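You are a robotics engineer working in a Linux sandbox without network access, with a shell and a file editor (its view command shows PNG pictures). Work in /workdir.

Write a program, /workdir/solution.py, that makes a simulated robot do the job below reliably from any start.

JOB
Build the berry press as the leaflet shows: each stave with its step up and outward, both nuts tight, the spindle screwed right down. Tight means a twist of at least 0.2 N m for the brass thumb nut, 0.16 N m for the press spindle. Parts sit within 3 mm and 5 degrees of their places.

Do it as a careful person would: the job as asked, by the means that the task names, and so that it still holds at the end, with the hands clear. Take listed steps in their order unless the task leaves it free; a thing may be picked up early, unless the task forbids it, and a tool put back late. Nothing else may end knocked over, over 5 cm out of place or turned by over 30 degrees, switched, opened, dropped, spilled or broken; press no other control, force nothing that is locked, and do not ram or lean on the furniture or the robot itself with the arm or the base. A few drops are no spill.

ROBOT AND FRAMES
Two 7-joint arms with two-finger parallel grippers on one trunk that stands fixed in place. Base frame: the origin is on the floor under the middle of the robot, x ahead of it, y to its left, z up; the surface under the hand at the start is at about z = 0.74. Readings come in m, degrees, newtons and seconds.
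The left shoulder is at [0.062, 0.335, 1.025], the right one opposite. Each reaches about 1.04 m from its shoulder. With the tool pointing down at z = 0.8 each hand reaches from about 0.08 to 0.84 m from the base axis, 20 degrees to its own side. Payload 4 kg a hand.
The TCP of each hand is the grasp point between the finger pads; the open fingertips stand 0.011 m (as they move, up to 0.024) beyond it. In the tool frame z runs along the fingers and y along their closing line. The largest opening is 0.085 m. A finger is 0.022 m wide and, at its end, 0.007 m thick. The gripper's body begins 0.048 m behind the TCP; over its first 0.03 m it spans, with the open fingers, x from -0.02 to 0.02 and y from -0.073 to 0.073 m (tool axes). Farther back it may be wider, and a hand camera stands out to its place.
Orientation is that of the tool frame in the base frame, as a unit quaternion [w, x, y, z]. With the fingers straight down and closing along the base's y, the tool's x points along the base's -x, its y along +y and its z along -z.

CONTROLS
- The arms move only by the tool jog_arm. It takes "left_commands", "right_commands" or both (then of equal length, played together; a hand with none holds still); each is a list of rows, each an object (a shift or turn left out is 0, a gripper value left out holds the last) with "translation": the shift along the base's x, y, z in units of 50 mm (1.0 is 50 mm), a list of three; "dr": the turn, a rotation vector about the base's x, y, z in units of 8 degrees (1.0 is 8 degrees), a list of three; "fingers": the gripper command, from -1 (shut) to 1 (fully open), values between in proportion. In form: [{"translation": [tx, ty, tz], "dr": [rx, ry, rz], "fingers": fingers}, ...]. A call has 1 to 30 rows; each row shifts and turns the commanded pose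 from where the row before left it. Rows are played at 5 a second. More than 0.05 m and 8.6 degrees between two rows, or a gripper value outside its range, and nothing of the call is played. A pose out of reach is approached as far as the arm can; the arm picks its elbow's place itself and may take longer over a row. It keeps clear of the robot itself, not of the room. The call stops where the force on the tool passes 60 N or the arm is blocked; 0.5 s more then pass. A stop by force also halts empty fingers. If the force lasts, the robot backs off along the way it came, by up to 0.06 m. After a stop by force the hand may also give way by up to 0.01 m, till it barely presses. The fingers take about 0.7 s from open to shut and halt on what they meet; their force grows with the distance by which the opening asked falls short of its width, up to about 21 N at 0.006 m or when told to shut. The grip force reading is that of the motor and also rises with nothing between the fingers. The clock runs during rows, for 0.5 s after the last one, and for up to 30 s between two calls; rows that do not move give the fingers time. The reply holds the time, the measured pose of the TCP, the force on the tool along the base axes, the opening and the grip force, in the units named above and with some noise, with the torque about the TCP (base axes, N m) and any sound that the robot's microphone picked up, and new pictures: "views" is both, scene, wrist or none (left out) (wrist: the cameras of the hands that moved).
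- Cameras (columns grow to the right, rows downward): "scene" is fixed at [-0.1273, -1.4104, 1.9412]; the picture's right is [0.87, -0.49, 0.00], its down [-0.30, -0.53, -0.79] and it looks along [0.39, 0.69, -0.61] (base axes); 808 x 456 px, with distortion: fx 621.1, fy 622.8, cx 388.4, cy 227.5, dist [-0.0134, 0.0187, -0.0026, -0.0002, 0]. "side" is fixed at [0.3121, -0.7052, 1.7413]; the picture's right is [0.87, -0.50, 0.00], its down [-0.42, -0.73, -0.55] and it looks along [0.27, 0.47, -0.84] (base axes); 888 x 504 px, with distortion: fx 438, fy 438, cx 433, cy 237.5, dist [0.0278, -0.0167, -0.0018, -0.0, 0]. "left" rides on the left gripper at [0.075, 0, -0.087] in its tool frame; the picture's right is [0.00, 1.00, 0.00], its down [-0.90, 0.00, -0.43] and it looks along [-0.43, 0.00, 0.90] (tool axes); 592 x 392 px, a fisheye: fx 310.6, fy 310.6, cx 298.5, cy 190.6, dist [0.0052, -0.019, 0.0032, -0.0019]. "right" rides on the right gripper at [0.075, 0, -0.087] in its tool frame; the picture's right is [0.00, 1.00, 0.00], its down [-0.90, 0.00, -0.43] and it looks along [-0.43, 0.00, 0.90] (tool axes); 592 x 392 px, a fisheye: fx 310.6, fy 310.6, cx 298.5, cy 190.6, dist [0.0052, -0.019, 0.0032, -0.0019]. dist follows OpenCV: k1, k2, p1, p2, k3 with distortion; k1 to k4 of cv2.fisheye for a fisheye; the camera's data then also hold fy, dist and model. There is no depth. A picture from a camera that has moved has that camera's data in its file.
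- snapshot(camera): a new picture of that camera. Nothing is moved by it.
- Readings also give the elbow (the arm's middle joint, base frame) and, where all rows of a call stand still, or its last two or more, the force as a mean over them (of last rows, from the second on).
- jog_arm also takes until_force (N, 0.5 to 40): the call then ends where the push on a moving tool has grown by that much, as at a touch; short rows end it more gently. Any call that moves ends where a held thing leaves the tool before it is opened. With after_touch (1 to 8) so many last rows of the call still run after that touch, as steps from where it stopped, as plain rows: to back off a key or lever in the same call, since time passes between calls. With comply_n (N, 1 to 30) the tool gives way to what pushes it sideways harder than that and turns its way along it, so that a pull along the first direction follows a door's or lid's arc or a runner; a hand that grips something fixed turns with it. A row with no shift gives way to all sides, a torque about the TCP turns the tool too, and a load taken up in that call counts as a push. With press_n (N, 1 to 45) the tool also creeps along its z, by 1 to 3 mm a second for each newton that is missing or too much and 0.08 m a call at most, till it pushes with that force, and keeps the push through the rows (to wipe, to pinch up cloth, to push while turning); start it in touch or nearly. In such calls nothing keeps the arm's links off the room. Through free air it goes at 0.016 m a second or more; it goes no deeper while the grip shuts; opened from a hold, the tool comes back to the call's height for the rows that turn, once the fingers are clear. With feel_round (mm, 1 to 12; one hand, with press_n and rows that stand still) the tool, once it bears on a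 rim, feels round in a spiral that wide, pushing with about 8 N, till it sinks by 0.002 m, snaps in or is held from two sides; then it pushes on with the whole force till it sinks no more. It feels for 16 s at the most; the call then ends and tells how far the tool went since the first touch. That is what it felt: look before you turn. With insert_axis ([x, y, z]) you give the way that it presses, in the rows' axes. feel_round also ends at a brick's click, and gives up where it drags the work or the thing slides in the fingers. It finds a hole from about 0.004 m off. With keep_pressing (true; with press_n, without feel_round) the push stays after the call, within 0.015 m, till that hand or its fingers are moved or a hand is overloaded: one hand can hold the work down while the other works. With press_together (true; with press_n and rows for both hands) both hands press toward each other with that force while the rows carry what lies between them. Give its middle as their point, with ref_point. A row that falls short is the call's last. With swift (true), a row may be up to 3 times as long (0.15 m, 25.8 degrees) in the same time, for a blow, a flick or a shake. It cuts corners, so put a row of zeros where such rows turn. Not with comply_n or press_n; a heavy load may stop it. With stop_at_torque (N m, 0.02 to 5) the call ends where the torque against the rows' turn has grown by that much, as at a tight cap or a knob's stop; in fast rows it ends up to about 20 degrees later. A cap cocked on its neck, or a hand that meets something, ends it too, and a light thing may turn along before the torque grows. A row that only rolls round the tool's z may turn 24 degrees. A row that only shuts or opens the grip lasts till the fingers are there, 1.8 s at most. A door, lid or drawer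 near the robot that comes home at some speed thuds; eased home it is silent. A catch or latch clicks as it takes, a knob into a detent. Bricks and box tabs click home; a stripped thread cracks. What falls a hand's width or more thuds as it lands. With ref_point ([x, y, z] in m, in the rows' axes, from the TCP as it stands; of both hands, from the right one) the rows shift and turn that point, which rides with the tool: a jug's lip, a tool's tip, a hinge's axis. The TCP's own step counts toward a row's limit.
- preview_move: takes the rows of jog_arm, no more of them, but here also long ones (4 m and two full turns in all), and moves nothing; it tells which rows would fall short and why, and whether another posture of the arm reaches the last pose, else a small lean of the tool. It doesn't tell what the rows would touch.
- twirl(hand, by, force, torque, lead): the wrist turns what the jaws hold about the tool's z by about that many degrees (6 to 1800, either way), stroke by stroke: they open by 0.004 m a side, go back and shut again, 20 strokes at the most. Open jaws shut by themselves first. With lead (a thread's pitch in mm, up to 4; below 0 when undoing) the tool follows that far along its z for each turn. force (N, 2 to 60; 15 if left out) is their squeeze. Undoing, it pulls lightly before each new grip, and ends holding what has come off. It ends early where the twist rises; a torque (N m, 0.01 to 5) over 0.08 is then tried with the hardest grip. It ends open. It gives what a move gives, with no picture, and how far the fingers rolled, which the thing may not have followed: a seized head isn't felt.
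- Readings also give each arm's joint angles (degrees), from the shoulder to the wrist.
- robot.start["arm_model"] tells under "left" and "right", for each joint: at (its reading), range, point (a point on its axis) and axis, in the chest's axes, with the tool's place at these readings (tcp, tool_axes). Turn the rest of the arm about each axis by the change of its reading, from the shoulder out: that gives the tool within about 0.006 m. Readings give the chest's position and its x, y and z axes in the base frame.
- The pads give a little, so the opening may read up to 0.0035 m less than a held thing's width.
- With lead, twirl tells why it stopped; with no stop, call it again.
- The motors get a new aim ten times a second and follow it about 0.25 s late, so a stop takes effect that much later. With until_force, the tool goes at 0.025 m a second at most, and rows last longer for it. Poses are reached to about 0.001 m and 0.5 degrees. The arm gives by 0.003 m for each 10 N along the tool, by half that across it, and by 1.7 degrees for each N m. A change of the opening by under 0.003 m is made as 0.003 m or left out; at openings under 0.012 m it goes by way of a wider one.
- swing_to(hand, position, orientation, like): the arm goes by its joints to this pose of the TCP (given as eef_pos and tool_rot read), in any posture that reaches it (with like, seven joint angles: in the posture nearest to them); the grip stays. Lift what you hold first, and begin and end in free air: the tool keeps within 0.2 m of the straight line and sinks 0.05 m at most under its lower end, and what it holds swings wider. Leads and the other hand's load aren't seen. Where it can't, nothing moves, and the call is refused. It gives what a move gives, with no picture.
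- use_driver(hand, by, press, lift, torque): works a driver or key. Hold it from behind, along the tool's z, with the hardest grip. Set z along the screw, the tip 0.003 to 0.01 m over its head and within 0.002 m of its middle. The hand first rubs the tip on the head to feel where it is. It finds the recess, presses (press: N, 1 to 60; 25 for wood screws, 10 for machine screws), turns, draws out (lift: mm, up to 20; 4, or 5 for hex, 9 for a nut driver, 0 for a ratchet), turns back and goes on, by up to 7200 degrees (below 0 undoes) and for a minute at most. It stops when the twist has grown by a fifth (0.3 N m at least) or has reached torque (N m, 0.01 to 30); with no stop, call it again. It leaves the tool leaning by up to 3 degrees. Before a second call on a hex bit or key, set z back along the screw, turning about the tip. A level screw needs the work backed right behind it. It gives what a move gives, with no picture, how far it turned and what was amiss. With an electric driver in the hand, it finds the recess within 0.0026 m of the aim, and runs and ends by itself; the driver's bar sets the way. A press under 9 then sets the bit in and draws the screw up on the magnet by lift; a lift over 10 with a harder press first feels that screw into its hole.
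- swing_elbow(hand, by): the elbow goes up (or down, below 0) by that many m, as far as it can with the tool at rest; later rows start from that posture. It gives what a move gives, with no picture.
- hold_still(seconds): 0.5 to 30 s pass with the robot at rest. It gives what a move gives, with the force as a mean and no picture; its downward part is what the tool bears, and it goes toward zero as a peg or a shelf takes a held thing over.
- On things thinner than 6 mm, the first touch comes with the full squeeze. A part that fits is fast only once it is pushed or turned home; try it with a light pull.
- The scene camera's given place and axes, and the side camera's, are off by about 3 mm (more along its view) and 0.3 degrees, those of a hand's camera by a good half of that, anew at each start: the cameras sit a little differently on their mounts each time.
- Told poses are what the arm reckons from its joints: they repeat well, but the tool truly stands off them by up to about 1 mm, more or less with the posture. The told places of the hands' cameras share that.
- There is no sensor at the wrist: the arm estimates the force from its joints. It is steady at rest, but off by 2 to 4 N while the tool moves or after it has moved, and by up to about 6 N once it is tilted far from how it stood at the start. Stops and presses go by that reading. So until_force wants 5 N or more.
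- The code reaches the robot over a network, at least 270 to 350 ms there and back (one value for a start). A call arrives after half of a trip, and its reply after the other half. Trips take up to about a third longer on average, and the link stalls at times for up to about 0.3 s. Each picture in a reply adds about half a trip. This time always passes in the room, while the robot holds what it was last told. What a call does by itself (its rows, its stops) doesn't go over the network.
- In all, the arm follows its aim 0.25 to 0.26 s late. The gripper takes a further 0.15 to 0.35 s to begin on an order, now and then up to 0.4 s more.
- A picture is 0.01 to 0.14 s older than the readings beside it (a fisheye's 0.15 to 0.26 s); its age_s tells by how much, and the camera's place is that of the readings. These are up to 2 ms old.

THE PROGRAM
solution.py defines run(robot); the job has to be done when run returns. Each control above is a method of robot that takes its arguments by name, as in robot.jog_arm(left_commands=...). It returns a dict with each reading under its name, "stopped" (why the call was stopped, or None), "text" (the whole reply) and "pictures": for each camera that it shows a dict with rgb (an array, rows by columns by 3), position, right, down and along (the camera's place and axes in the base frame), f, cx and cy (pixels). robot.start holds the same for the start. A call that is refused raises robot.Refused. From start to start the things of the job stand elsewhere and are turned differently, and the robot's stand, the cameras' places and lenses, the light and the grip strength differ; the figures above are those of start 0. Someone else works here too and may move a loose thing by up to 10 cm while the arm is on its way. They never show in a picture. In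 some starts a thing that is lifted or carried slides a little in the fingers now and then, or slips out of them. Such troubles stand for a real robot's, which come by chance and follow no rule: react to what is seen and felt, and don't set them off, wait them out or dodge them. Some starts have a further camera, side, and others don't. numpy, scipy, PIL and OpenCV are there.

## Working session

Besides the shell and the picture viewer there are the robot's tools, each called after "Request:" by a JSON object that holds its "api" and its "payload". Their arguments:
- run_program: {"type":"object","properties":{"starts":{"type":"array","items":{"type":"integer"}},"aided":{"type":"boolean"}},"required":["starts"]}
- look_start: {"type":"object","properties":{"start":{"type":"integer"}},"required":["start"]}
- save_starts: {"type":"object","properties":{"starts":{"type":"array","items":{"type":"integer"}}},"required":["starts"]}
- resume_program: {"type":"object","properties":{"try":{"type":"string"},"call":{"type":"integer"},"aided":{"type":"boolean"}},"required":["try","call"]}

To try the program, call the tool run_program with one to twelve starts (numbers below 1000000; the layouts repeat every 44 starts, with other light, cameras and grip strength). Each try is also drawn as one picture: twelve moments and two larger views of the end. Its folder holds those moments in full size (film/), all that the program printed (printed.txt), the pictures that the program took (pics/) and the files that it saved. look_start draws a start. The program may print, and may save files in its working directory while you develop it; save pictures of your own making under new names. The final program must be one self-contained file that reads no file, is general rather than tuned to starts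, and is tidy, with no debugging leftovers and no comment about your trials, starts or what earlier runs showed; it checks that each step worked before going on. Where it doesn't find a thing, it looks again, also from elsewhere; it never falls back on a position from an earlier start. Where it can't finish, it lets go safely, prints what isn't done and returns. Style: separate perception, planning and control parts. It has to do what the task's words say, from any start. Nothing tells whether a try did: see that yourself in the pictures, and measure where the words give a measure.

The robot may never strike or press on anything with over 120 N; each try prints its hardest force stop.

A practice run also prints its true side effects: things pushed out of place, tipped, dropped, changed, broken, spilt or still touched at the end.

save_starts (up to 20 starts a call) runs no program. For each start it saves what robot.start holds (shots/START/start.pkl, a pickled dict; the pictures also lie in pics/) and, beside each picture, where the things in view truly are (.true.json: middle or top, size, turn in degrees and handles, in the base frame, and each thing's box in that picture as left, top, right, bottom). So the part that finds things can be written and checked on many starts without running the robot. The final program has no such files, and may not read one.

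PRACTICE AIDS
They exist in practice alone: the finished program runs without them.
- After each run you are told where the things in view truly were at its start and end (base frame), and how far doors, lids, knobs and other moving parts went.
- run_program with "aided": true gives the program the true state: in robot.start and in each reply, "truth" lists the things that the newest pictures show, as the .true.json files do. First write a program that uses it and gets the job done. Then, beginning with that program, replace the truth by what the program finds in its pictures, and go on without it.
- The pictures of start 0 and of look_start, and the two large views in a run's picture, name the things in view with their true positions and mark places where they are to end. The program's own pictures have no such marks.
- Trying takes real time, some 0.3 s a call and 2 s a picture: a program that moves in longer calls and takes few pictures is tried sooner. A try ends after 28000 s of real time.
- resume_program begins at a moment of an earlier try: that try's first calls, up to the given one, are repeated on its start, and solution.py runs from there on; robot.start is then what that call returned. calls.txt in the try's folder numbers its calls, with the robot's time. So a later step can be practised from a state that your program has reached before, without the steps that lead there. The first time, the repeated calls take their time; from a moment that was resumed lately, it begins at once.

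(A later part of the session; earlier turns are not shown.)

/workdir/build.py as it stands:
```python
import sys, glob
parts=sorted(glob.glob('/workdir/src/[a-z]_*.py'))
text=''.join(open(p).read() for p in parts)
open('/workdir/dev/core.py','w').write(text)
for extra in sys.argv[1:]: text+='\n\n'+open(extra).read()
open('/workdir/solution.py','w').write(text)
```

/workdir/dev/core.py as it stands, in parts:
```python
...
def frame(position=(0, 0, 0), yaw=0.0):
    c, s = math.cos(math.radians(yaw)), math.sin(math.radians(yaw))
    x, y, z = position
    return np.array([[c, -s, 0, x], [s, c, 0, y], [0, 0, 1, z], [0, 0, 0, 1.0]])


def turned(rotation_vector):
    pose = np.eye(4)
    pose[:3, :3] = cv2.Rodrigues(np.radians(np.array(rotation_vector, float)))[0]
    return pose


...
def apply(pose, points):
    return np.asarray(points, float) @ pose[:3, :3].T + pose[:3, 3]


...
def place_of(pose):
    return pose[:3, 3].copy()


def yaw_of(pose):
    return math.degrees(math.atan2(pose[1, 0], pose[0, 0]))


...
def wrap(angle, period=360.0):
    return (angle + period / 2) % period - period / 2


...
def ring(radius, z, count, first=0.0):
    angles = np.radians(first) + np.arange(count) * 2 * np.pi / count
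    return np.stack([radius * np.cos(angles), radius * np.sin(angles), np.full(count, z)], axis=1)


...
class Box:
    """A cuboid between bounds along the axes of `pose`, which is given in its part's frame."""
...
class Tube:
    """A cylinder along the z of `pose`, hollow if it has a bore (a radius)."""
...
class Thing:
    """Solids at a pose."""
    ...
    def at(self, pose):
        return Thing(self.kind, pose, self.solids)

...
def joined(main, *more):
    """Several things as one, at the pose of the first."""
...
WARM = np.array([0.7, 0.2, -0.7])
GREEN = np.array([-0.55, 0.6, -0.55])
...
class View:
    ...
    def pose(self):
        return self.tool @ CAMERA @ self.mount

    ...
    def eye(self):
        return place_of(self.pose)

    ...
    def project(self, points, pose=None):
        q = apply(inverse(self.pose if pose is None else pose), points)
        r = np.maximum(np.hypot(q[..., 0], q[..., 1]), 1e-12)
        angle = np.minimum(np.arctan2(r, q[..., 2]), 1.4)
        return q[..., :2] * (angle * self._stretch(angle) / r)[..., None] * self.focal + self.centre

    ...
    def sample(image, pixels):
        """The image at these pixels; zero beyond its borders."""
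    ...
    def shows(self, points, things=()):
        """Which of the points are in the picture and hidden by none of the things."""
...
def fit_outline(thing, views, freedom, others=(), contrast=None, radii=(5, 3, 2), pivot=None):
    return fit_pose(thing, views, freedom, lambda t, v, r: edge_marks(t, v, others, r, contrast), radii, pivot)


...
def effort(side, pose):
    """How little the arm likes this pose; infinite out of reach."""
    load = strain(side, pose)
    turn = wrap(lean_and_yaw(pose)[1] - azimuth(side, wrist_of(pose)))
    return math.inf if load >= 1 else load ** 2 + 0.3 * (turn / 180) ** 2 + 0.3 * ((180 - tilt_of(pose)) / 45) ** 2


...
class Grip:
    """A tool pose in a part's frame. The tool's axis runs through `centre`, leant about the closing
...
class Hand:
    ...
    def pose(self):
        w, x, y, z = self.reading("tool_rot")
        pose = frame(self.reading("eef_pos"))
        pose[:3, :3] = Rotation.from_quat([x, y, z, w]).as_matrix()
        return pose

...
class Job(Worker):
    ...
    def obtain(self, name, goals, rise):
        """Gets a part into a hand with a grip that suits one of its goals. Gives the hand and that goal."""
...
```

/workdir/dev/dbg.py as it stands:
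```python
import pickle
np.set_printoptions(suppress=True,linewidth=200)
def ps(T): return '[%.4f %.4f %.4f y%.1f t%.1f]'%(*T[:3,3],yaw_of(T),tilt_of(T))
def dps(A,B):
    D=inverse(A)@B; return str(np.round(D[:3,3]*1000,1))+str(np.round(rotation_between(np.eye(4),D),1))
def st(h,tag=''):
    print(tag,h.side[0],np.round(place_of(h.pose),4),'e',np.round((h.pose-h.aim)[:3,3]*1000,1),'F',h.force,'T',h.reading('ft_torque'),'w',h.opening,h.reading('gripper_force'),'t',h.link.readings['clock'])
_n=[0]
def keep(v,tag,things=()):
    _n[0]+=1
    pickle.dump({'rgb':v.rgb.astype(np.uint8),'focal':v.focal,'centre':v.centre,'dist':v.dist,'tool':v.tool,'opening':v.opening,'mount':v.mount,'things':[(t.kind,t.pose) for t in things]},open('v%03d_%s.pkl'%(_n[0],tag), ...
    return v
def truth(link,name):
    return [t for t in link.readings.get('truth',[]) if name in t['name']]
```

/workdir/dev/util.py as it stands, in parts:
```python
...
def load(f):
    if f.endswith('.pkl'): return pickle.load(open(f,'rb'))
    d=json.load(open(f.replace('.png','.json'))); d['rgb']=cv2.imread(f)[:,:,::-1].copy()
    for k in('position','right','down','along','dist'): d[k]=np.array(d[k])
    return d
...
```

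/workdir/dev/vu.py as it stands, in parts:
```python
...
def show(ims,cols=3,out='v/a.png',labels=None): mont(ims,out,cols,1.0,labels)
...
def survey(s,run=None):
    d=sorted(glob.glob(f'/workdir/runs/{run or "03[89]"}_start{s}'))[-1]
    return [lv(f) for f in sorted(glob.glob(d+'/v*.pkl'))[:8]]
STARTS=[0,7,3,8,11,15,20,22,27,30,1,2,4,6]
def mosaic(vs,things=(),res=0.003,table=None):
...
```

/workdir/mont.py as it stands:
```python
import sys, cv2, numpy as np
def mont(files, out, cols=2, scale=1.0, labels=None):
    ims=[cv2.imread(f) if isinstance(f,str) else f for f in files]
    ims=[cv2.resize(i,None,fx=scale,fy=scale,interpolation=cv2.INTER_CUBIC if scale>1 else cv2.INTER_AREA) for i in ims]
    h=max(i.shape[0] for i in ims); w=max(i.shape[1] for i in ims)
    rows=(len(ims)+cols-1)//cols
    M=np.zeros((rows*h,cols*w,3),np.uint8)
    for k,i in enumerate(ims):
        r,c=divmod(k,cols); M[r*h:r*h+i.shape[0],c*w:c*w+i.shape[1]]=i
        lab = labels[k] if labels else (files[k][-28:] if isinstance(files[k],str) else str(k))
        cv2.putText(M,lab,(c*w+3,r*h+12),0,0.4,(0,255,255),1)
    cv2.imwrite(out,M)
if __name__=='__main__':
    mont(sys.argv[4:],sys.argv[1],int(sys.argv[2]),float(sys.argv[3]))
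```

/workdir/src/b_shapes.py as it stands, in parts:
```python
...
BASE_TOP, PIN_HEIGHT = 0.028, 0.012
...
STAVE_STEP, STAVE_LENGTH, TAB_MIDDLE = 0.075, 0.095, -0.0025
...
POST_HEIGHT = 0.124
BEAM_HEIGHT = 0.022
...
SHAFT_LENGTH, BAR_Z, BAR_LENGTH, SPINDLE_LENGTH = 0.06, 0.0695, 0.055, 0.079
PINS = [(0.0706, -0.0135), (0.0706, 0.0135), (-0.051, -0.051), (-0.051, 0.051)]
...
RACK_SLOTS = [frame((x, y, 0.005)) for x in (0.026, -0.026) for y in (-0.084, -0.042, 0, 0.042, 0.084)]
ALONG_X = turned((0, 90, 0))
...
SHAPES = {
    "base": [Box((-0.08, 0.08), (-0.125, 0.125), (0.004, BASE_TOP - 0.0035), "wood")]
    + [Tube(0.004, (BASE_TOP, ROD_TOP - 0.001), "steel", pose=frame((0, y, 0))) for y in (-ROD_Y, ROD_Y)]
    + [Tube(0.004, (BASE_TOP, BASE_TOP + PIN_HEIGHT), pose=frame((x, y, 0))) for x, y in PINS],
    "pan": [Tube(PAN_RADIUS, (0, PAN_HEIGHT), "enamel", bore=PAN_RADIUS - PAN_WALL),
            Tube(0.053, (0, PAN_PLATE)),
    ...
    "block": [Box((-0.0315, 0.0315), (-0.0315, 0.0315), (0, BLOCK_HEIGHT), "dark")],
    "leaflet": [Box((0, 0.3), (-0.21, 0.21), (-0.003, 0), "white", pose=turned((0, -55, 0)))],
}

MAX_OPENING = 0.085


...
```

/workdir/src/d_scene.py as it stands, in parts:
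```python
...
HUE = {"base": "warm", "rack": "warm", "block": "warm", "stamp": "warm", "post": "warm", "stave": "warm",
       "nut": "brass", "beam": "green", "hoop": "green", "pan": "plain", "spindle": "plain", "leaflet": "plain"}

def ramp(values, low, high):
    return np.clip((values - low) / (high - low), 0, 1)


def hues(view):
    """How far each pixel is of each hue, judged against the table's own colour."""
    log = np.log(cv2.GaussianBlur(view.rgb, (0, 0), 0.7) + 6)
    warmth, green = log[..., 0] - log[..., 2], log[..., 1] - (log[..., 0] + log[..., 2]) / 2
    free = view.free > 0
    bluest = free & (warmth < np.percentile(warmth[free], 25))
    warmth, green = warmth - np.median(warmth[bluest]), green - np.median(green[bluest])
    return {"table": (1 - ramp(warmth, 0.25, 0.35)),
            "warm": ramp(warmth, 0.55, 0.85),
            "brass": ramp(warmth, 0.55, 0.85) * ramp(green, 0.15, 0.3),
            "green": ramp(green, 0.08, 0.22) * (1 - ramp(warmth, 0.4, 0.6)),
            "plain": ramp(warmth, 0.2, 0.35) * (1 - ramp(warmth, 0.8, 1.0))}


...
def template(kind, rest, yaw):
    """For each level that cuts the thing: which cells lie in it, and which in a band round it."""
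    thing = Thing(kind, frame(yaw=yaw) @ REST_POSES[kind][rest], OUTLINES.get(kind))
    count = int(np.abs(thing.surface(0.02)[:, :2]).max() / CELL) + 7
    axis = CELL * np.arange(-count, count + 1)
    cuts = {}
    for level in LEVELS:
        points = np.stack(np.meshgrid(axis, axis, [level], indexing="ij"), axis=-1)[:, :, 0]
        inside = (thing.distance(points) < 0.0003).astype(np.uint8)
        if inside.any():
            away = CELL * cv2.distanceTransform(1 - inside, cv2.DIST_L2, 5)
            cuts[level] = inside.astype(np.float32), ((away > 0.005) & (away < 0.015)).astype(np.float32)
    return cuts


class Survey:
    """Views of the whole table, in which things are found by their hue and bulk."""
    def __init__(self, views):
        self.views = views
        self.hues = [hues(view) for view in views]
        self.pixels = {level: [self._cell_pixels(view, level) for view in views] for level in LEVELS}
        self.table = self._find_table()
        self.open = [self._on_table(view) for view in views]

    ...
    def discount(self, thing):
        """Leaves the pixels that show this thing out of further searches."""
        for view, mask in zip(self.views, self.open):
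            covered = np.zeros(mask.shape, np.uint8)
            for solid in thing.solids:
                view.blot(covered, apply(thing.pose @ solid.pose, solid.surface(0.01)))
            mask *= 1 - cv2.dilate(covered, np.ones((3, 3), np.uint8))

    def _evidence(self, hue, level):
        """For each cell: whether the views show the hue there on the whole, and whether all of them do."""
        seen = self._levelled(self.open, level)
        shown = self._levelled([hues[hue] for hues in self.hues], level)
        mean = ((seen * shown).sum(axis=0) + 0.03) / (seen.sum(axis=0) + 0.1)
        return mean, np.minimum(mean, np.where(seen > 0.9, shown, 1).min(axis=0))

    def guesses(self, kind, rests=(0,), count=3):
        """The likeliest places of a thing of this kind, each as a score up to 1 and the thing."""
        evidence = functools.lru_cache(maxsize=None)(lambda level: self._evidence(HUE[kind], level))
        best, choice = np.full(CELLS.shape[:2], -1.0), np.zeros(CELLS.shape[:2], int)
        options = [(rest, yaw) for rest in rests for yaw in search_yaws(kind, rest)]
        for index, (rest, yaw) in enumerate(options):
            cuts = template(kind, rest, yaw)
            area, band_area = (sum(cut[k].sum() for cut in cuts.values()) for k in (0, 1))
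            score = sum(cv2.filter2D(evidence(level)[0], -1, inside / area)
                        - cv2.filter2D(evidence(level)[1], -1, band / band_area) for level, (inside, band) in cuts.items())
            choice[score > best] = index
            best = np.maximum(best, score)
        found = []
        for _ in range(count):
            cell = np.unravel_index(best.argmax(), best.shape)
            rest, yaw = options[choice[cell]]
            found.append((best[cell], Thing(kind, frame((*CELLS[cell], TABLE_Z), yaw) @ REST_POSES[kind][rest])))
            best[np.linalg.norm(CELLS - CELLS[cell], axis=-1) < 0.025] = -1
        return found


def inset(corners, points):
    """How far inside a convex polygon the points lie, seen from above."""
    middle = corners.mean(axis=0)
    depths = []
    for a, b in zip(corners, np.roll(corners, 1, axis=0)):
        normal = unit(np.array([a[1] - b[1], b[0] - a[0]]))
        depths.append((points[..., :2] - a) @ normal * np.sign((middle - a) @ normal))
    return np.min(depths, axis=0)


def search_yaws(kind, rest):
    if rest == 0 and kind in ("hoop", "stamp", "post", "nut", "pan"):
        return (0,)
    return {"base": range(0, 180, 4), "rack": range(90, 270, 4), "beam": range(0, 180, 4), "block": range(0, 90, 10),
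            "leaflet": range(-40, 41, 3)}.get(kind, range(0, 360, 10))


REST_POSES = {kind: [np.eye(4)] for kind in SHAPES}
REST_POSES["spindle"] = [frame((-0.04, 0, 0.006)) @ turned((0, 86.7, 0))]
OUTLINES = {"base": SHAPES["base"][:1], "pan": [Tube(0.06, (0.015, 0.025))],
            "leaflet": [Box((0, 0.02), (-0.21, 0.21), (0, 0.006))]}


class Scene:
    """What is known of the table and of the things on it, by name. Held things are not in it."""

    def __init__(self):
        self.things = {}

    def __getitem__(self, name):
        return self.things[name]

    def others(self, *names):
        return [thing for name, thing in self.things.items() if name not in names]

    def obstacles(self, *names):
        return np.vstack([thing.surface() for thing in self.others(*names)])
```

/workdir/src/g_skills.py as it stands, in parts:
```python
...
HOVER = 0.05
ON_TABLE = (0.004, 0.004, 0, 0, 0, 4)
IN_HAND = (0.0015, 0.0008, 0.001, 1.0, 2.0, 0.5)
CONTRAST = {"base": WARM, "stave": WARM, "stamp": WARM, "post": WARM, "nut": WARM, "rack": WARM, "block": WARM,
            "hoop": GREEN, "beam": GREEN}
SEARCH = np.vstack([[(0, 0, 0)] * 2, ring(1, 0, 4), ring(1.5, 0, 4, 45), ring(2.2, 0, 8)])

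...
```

View /workdir/v/a.png

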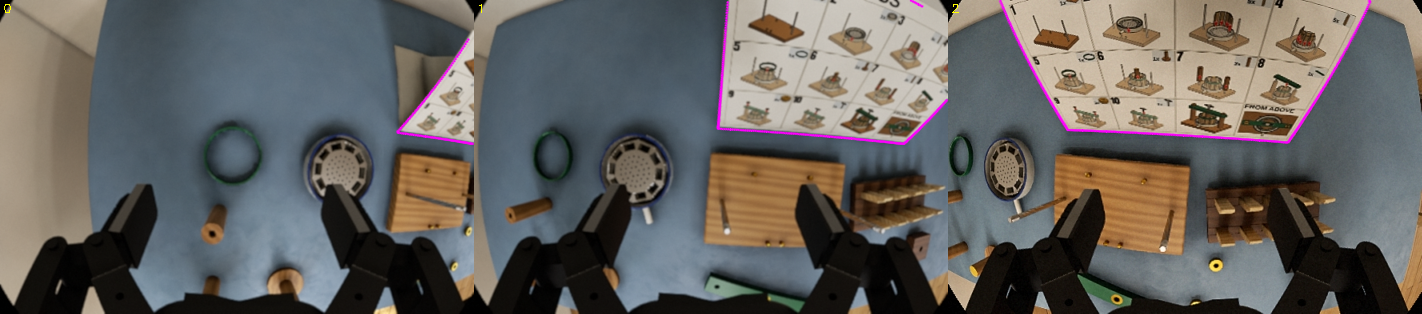

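```bash
cd /workdir && python3 - <<'E'
p='src/b_shapes.py'; s=open(p).read()
s=s.replace('''    "leaflet": [Box((0, 0.3), (-0.21, 0.21), (-0.003, 0), "white", pose=turned((0, -55, 0)))],
''','''    "leaflet": [Box((0, 0.3), (-0.21, 0.21), (-0.003, 0), "white", pose=turned((0, -60.5, 0))),
                Box((0.15, 0.152), (-0.21, 0.21), (0, 0.26)), Box((0, 0.18), (-0.21, 0.21), (0, 0.002))],
''')
s=s.replace('''MAX_OPENING = 0.085
''','''# How each kind can rest on something level, with its middle over the origin; the usual way comes first.
REST_POSES = {kind: [np.eye(4)] for kind in SHAPES}
REST_POSES["stave"] = [frame((0, 0, height)) @ ALONG_X @ frame((0, 0, -STAVE_LENGTH / 2), roll)
                       for roll, height in ((180, 0.006), (0, 0.006), (90, 0.01), (-90, 0.01))] + [np.eye(4)]
REST_POSES["post"].append(frame((-POST_HEIGHT / 2, 0, 0.015)) @ ALONG_X)
REST_POSES["stamp"].append(frame((-0.04, 0, 0.0377)) @ turned((0, 104.5, 0)))
REST_POSES["beam"].append(frame((0, BEAM_HEIGHT / 2, 0.017)) @ turned((90, 0, 0)))
REST_POSES["spindle"] = [frame((-0.04, 0, 0.006)) @ turned((0, 86.7, 0))]

MAX_OPENING = 0.085
''')
open(p,'w').write(s)
p='src/d_scene.py'; s=open(p).read()
a=s.index('REST_POSES = {kind'); b=s.index('class Scene')
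s=s[:a]+s[b:]
s=s.replace('''

def ramp(''','''CONTRAST = {kind: {"warm": WARM, "brass": WARM, "green": GREEN}.get(hue) for kind, hue in HUE.items()}
PLAIN_SHAPES = {"base": SHAPES["base"][:1], "pan": [Tube(0.06, (0.015, 0.025))],
                "leaflet": [Box((0, 0.02), (-0.21, 0.21), (0, 0.006))]}
ON_TABLE = (0.004, 0.004, 0, 0, 0, 4)


def ramp(''',1).replace('OUTLINES','PLAIN_SHAPES')
s=s.replace('''ramp(warmth, 0.55, 0.85) * ramp(green, 0.15, 0.3)''','''ramp(warmth, 0.45, 0.75) * ramp(green, 0.13, 0.25)''')
s=s.replace('+ 0.03) / (seen.sum(axis=0) + 0.1)','+ 0.01) / (seen.sum(axis=0) + 0.1)')
s=s.replace('''        return found


def inset''','''        return found

    def share(self, hue, points, others):
        """How much of the hue the views show at each of these points."""
        seen = np.array([view.shows(points, others) for view in self.views])
        shown = np.array([view.sample(hues[hue], view.project(points)) for view, hues in zip(self.views, self.hues)])
        return (seen * shown).sum(axis=0) / (seen.sum(axis=0) + 0.1)

    def fitted(self, thing, others):
        return fit_outline(thing, self.views, ON_TABLE, others, CONTRAST[thing.kind], (4, 3, 2), frame(place_of(thing.pose)))

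    def turned_right(self, thing, others):
        """Settles what a thing's bulk leaves open: where the base's close pins, the spout and the steps point."""
        if thing.kind == "pan":
            spout = sum(self.share("plain", apply(thing.pose, ring(r, 0.014, 180)), others) for r in (0.078, 0.085, 0.092))
            return thing.pose @ frame(yaw=2 * np.argmax(sum(np.roll(spout, k) for k in range(-2, 3))))
        poses = [thing.pose, thing.pose @ frame(yaw=180)]
        if thing.kind == "base":
            pins = [(x, y, BASE_TOP + z) for x, y in PINS for z in (0.004, 0.008)]
            return max(poses, key=lambda pose: self.share("brass", apply(pose, pins), others).sum())
        if thing.kind == "rack":
            return max(poses, key=lambda pose: self.fitted(filled_rack(pose), others).support)
        return thing.pose

    def find(self, kind, others, rests=(0,)):
        """The thing of this kind that is not among the others, or None."""
        best, best_merit = None, 0.9
        for score, guess in self.guesses(kind, rests):
            if score > 0.3 and score + 1 > best_merit:
                fit = self.fitted(guess, others)
                self.log.append('%.2f+%.2f'%(score,fit.support))
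                if fit.count >= 12 and score + fit.support > best_merit:
                    best, best_merit = guess.at(fit.pose), score + fit.support
        if best is not None and kind in ("base", "pan", "rack"):
            best.pose = self.turned_right(best, others)
            best.pose = self.fitted(filled_rack(best.pose) if kind == "rack" else best, others).pose
        return best


def filled_rack(pose):
    return joined(Thing("rack", pose), *(Thing("stave", pose @ slot) for slot in RACK_SLOTS))


def inset''')
s=s.replace("        self.views = views\n","        self.views = views; self.log=[]\n")
open(p,'w').write(s)
p='src/g_skills.py'; s=open(p).read()
s=s.replace('ON_TABLE = (0.004, 0.004, 0, 0, 0, 4)\n','')
a=s.index('CONTRAST = {'); b=s.index('SEARCH =')
s=s[:a]+s[b:]
open(p,'w').write(s)
E
python3 build.py; cd dev; cat > det.py <<'E'
from vu import *
import time
TR=pickle.load(open('dev/truth.pkl','rb')); NM={'base':'press base','pan':'juice pan','hoop':'green hoop','stamp':'press stamp','post':'press post','stave':'basket stave'}
def err(s,t):
    if t.kind not in NM: return ''
    c=apply(t.pose,(0.016 if t.kind=='pan' else 0,0,0))[:2]; x=min([x for x in TR[s] if x['name']==NM[t.kind]],key=lambda x:np.linalg.norm(c-x['centre'][:2]))
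    return '(%.0f%s)'%(1000*np.linalg.norm(c-x['centre'][:2]),',%.0f'%wrap(yaw_of(t.pose)-x['yaw']+90) if t.kind in('base','pan','stave') else '')
ims=[]; ALL={}
for s in [int(a) for a in sys.argv[1:]] or STARTS:
    t=time.time(); vs=survey(s); S=Survey(vs); out=[]; th=[]
    for kind in ('base','leaflet','rack','pan','beam','hoop','stamp','block','post','post','spindle','nut','nut'):
        S.log=[]; x=S.find(kind,th); out.append('%s %s%s'%(kind[:3],' '.join(S.log[:2]).replace('0.','.'),err(s,x) if x else 'NONE'))
        if x is None: continue
        new=[x]+([Thing('stave',x.pose@sl) for sl in RACK_SLOTS] if kind=='rack' else [])
        if kind=='rack': out.append(err(s,new[1]))
        for n in new: S.discount(n); th.append(n)
    print(s,' '.join(out),'%.0fs'%(time.time()-t)); ims.append(mosaic(vs,th,table=S.table)); ALL[s]=([(t.kind,t.pose) for t in th],S.table)
if not sys.argv[1:]: pickle.dump(ALL,open('dev/scenes.pkl','wb'))
show(ims[-12:],3)
E
python3 det.py
```

```text
0 bas .96+.47 .75+.26(3,-1) lea .55+.62 .51+.40 rac .91+.52 .73+.35 (2,0) pan .89+.46 .52+.27(2,-0) bea .88+.68 .76+.56 hoo .86+.38(1) sta .83+.62 .67+.26(2) blo .78+.69 .51+.22 pos .84+.54 .82+.57(2) pos .84+.54(1) spi .51+.50 .36+.38 nut .70+.62 .39+.64 nut .39+.64 17s
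7 bas .96+.42 .70+.29(2,-0) lea .66+.59 .61+.42 rac .91+.63 .74+.51 (1,0) pan .86+.62 .56+.32(3,-0) bea .85+.80 .72+.65 hoo .94+.72(4) sta .80+.61 .60+.26(1) blo .75+.71 .48+.14 pos .86+.73 .83+.78(3) pos .84+.73(3) spi .52+.66 .36+.36 nut .75+.57 .56+.56 nut .56+.56 15s
3 bas .97+.50 .73+.27(3,0) lea .69+.84 .65+.67 rac .93+.59 .74+.42 (1,-1) pan .94+.69(5,1) bea .84+.82 .73+.67 hoo .97+.63(5) sta .77+.81 .65+.32(3) blo .74+.68 .46+.23 pos .85+.85 .83+.75(4) pos .83+.75(4) spi .56+.57 .39+.31 nut .68+.62 .53+.64 nut .53+.64 14s
8 bas .92+.46 .74+.31(6,0) lea .58+.55 .55+.33 rac .90+.66 .72+.44 (5,-0) pan .89+.57 .73+.34(0,0) bea .86+.84 .75+.64 hoo .88+.49(3) sta .72+.54 .65+.31(4) blo .78+.66 .50+.25 pos .89+.70 .87+.70(1) pos .87+.70(1) spi .55+.57 .36+.35 nut .78+.80 .65+.78 nut .65+.78 15s
11 bas .97+.44 .73+.21(3,-0) lea .63+.72 .60+.50 rac .92+.53 .75+.34 (2,-0) pan .91+.64 .66+.28(1,1) bea .79+.64 .73+.50 hoo .94+.67(1) sta .70+.27 .70+.69(1) blo .76+.71 .52+.20 pos .84+.87 .79+.81(1) pos .79+.81(3) spi .58+.62 .37+.34 nut .75+.73 .74+.68 nut .74+.68 15s
15 bas .96+.45 .73+.19(2,0) lea .50+.88 .48+.65 rac .89+.72 .73+.48 (2,0) pan .94+.63(2,1) bea .86+.88 .74+.75 hoo .94+.52(2) sta .76+.71 .65+.31(2) blo .73+.72 .50+.27 pos .84+.78 .80+.75(2) pos .80+.75(2) spi .62+.65 .43+.34 nut .77+.76 .55+.71 nut .55+.71 14s
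20 bas .96+.48 .74+.25(1,-0) lea .64+.90 .60+.61 rac .92+.64 .73+.44 (1,-0) pan .94+.64(2,-1) bea .86+.71 .74+.59 hoo .89+.52(3) sta .77+.74 .64+.32(3) blo .77+.76 pos .88+.73 .77+.67(2) pos .77+.67(4) spi .60+.54 .37+.42 nut .76+.75 .60+.71 nut .60+.71 14s
22 bas .95+.46 .71+.29(2,-1) lea .69+.50 .64+.42 rac .95+.52 .74+.34 (2,0) pan .90+.60 .71+.30(2,-1) bea .88+.72 .74+.57 hoo .94+.74(2) sta .75+.61 .60+.26(1) blo .96+.52 .49+.16 pos .90+.87 .86+.79(1) pos .86+.79(1) spi .65+.51 .42+.33 nut .67+.66 .65+.59 nut .65+.59 15s
27 bas .97+.53 .72+.28(3,-1) lea .63+.50 .59+.30 rac .96+.54 .75+.41 (2,-0) pan .85+.59 .57+.27(2,8) bea .87+.81 .73+.63 hoo .95+.58(4) sta .65+.77 .61+.27(3) blo .83+.72 pos .83+.72 .77+.75(2) pos .77+.75(3) spi .65+.83 nut .74+.79 .54+.71 nut .54+.71 14s
30 bas .97+.53 .73+.34(2,-0) lea .59+.83 .57+.62 rac .93+.66 .74+.43 (2,-0) pan .93+.57 .58+.31(2,-0) bea .80+.82 .73+.73 hoo .71+.53(3) sta .79+.72 .64+.20(2) blo .94+.86 pos .87+.86 .79+.66(3) pos .79+.66(3) spi .61+.66 .40+.33 nut .68+.73 .57+.76 nut .57+.76 14s
1 bas .95+.45 .73+.31(3,-0) lea .70+.51 .68+.22 rac .94+.57 .73+.40 (3,-0) pan .91+.50 .58+.35(3,1) bea .84+.90 hoo .94+.73(3) sta .67+.51 .56+.26(2) blo .77+.60 .49+.30 pos .83+.74 .65+.65(1) pos .65+.65 .37+.11(1) spi .60+.54 .38+.35 nut .72+.67 .67+.59 nut .67+.59 15s
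2 bas .96+.37 .73+.18(1,1) lea .70+.56 .67+.10 rac .95+.41 .74+.23 (2,1) pan .91+.50 .58+.35(1,3) bea .85+.52 .74+.41 hoo .92+.46(2) sta .72+.54 .64+.27(2) blo .80+.63 .50+.16 pos .86+.84 .84+.76(2) pos .84+.76(2) spi .55+.52 .39+.30 nut .76+.49 .69+.61 nut .76+.49 15s
4 bas .97+.55 .73+.26(2,-0) lea .64+.91 .60+.55 rac .95+.54 .74+.35 (3,0) pan .91+.59 .58+.27(3,-0) bea .80+.79 .69+.64 hoo .78+.54(5) sta .72+.81 .70+.28(2) blo .77+.59 .55+.09 pos .81+.58 .70+.58(1) pos .69+.58 .45+.49(1) spi .66+.68 .48+.29 nut .77+.71 .75+.66 nut .75+.66 14s
6 bas .95+.43 .74+.24(2,0) lea .63+.75 .60+.45 rac .89+.56 .72+.37 (3,-1) pan .93+.48 .53+.27(2,2) bea .85+.72 .75+.57 hoo .78+.54(4) sta .73+.59 .67+.26(1) blo .82+.59 .52+.16 pos .86+.75 .81+.74(2) pos .81+.74(2) spi .62+.56 .45+.29 nut .64+.65 .56+.52 nut .56+.52 15s
```

```bash
cd /workdir
for r in 026 033 036 037; do echo "== $r"; grep -v "^\[[0-9]*\] fit" runs/${r}_start5/log.txt | cut -c1-330 | head -14; done; grep "fit" runs/032_start5/log.txt runs/030_start5/log.txt | head -5; cd dev; python3 - <<'E'
from vu import *
sp=frame((0.3353,-0.225,0.746),-82.6)@turned((0,86.7,0))
for yaw in (0,180):
  for lean in (-60,60): print(yaw,lean,effort('right',sp@Grip((0,0,BAR_Z),0.002,yaw,lean,BAR_LENGTH,0.014).pose))
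E
```

```text
== 026
[457] touch [ -0.  -0. -12.] True went -5.2 [0.5251 -0.0617 0.9311 y8.6 t0.3] [-0.3  2.2 -0.6]
[457] [ 0.1  0.1 -0.9][-0.3 -0.1 -0. ]
[457] saved nuton clock 868.3 real 31
[458] clock: 901.2
left_eef_pos: [0.5251, -0.0619, 0.9541]
left_tool_rot: [0.001, 0.898, -0.44, 0.007]
left_wrist_force: [0.8, 2.7, 0.5]
left_mean force: [0.95, 2.81, 0.44]
left_ft_torque: [-0.49, 0.14, 0.05]
left_grip_width: 0.0381
left_gripper_force: 0.1
left_joint angles: [42.4, 44.4, 5.4, 56.9, -3.8, 78.0, 14.4]
left_elbow: [0.2818, 0.1351, 1.3252]
right_eef_pos: [0.2397, -0.4983, 1.0808]
== 033
[508] touch [ -0.  -0. -12.] True went -4.3 [0.5113 0.0370 0.9126 y46.3 t0.2] [1.1 2.3 1.3]
[513] touch [ -0.  -0. -12.] True went -7.1 [0.5107 0.0363 0.9126 y46.3 t0.3] [1.4 3.1 1.3]
[517] (0, 0) [ 0.9  0.2 -1.4] tilt 0.7 yaw 45.7 [0.8 1.3 1.3] False True
[530] touch [ -0.  -0. -12.] True went -5.0 [0.5103 0.0367 0.9119 y46.6 t0.2] [-3.9  2.7  2.7]
[535] touch [ -0.  -0. -12.] True went -7.5 [0.5102 0.0366 0.9120 y46.6 t0.2] [-4.7  1.7  1.4]
[539] (1.2, 0) [ 0.6  1.1 -1.8] tilt 1.0 yaw 46.1 [-3.7  2.8  2.5] False True
[550] touch [ -0.  -0. -12.] True went -5.5 [0.5106 0.0370 0.9122 y46.4 t0.3] [-1.1 -0.5  2.2]
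[555] touch [ -0.  -0. -12.] True went -6.5 [0.5105 0.0372 0.9127 y46.5 t0.4] [1.4 0.1 4.5]
[559] (0, 1.2) [ 1.4  1.3 -1.7] tilt 1.2 yaw 46.1 [-0.8 -0.6  2.1] False True
[571] touch [ -0.  -0. -12.] True went -4.7 [0.5102 0.0370 0.9128 y46.3 t0.4] [2.1 2.3 3.2]
[576] touch [ -0.  -0. -12.] True went -7.2 [0.5105 0.0367 0.9127 y46.3 t0.2] [2.4 1.5 0. ]
[580] (-1.2, 0) [ 1.2  1.  -1.5] tilt 1.0 yaw 45.5 [1.9 2.  3.5] False True
[593] touch [ -0.  -0. -12.] True went -4.1 [0.5109 0.0363 0.9139 y46.6 t0.1] [-1.3  2.7  1.3]
[598] touch [ -0.  -0. -12.] True went -7.0 [0.5103 0.0355 0.9138 y46.6 t0.1] [0.7 1.6 1.7]
== 036
[614] [(-0.1, 129.3, np.float64(1.4)), (-0.03, 109.2, np.float64(5.1)), (-0.04, 89.2, np.float64(3.5)), (-0.01, 69.3, np.float64(4.3)), (-0.02, 49.4, np.float64(5.9)), (-0.06, 29.4, np.float64(7.4)), (-0.09, 9.1, np.float64(4.5)), (-0.04, -10.7, np.float64(6.4)), (-0.09, -30.6, np.float64(8.4)), (-0.07, -50.8, np.float64(8.1))]
[627] STOP jog_arm stopped in row 4 (right hand): the torque grew by the amount asked; the commanded pose is now the measured one
[628] [(-0.07, 129.2, np.float64(0.9)), (-0.16, 109.5, np.float64(3.1)), (-0.1, 89.4, np.float64(3.6)), (0.03, 69.4, np.float64(4.2)), (0.13, 49.7, np.float64(5.9)), (-0.37, 46.0, np.float64(0.7))]
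[628] saved seated clock 1399.2 real 108
[640] [(0.06, 45.9, np.float64(0.7)), (0.09, 45.0, np.float64(0.4)), (0.43, 44.5, np.float64(0.2)), (0.47, 43.4, np.float64(0.1)), (0.49, 42.5, np.float64(0.7)), (0.66, 41.8, np.float64(0.5))]
[642] (-0.12, 40.2, np.float64(-0.2))
[643] z -26.9 yaw 45.3 s 0.73
== 037
[630] z -26.3 yaw 46.8 hand 46.3 s 0.74
[631] STOP twirl the twist at the wrist rose to the torque asked for
[631] 0.2 {'stopped': 'the twist at the wrist rose to the torque asked for', 'clock': 1414.0, 'fingers rolled': 1.0, 'strokes': 2} 0.0691
[632] z -26.3 yaw 49.8 hand 45.5 s 0.71
[633] STOP twirl the twist at the wrist rose to the torque asked for
[633] 0.3 {'stopped': 'the twist at the wrist rose to the torque asked for', 'clock': 1427.7, 'fingers rolled': 1.0, 'strokes': 2} 0.0704
[634] z -26.3 yaw 46.8 hand 37.7 s 0.73
[635] 0.5 {'stopped': None, 'clock': 1443.5, 'fingers rolled': 20.0, 'strokes': 2} 0.0704
[636] z -26.4 yaw 19.5 hand 16.4 s 0.43
[645] STOP jog_arm stopped in row 2 (right hand): the held thing left the tool; the commanded pose is now the measured one
[660] [(-0.23, 19.5, 19.1, 0.0536), (-0.25, 17.5, 16.8, 0.0527), (-0.27, 15.5, 14.8, 0.0524), (-0.14, 13.1, 13.1, 0.0192), (-0.14, 11.1, 11.4, 0.0192), (-0.2, 9.1, 9.2, 0.0192), (-0.19, 7.1, 7.1, 0.0192), (-0.16, 5.1, 5.3, 0.0192), (-0.18, 3.1, 3.1, 0.0192), (-0.18, 1.1, 1.3, 0.0192), (-0.15, -0.9, -0.8, 0.0192)]
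[662] z -25.7 yaw -0.9 hand -0.8 s 0.39
runs/030_start5/log.txt:[491] fit spindle [ 1.   0.2 -0.5][-0.2 -1.2  1. ] 0.67 330
0 -60 inf
0 60 0.14295209036408243
180 -60 1.1279929482010393
180 60 inf
```

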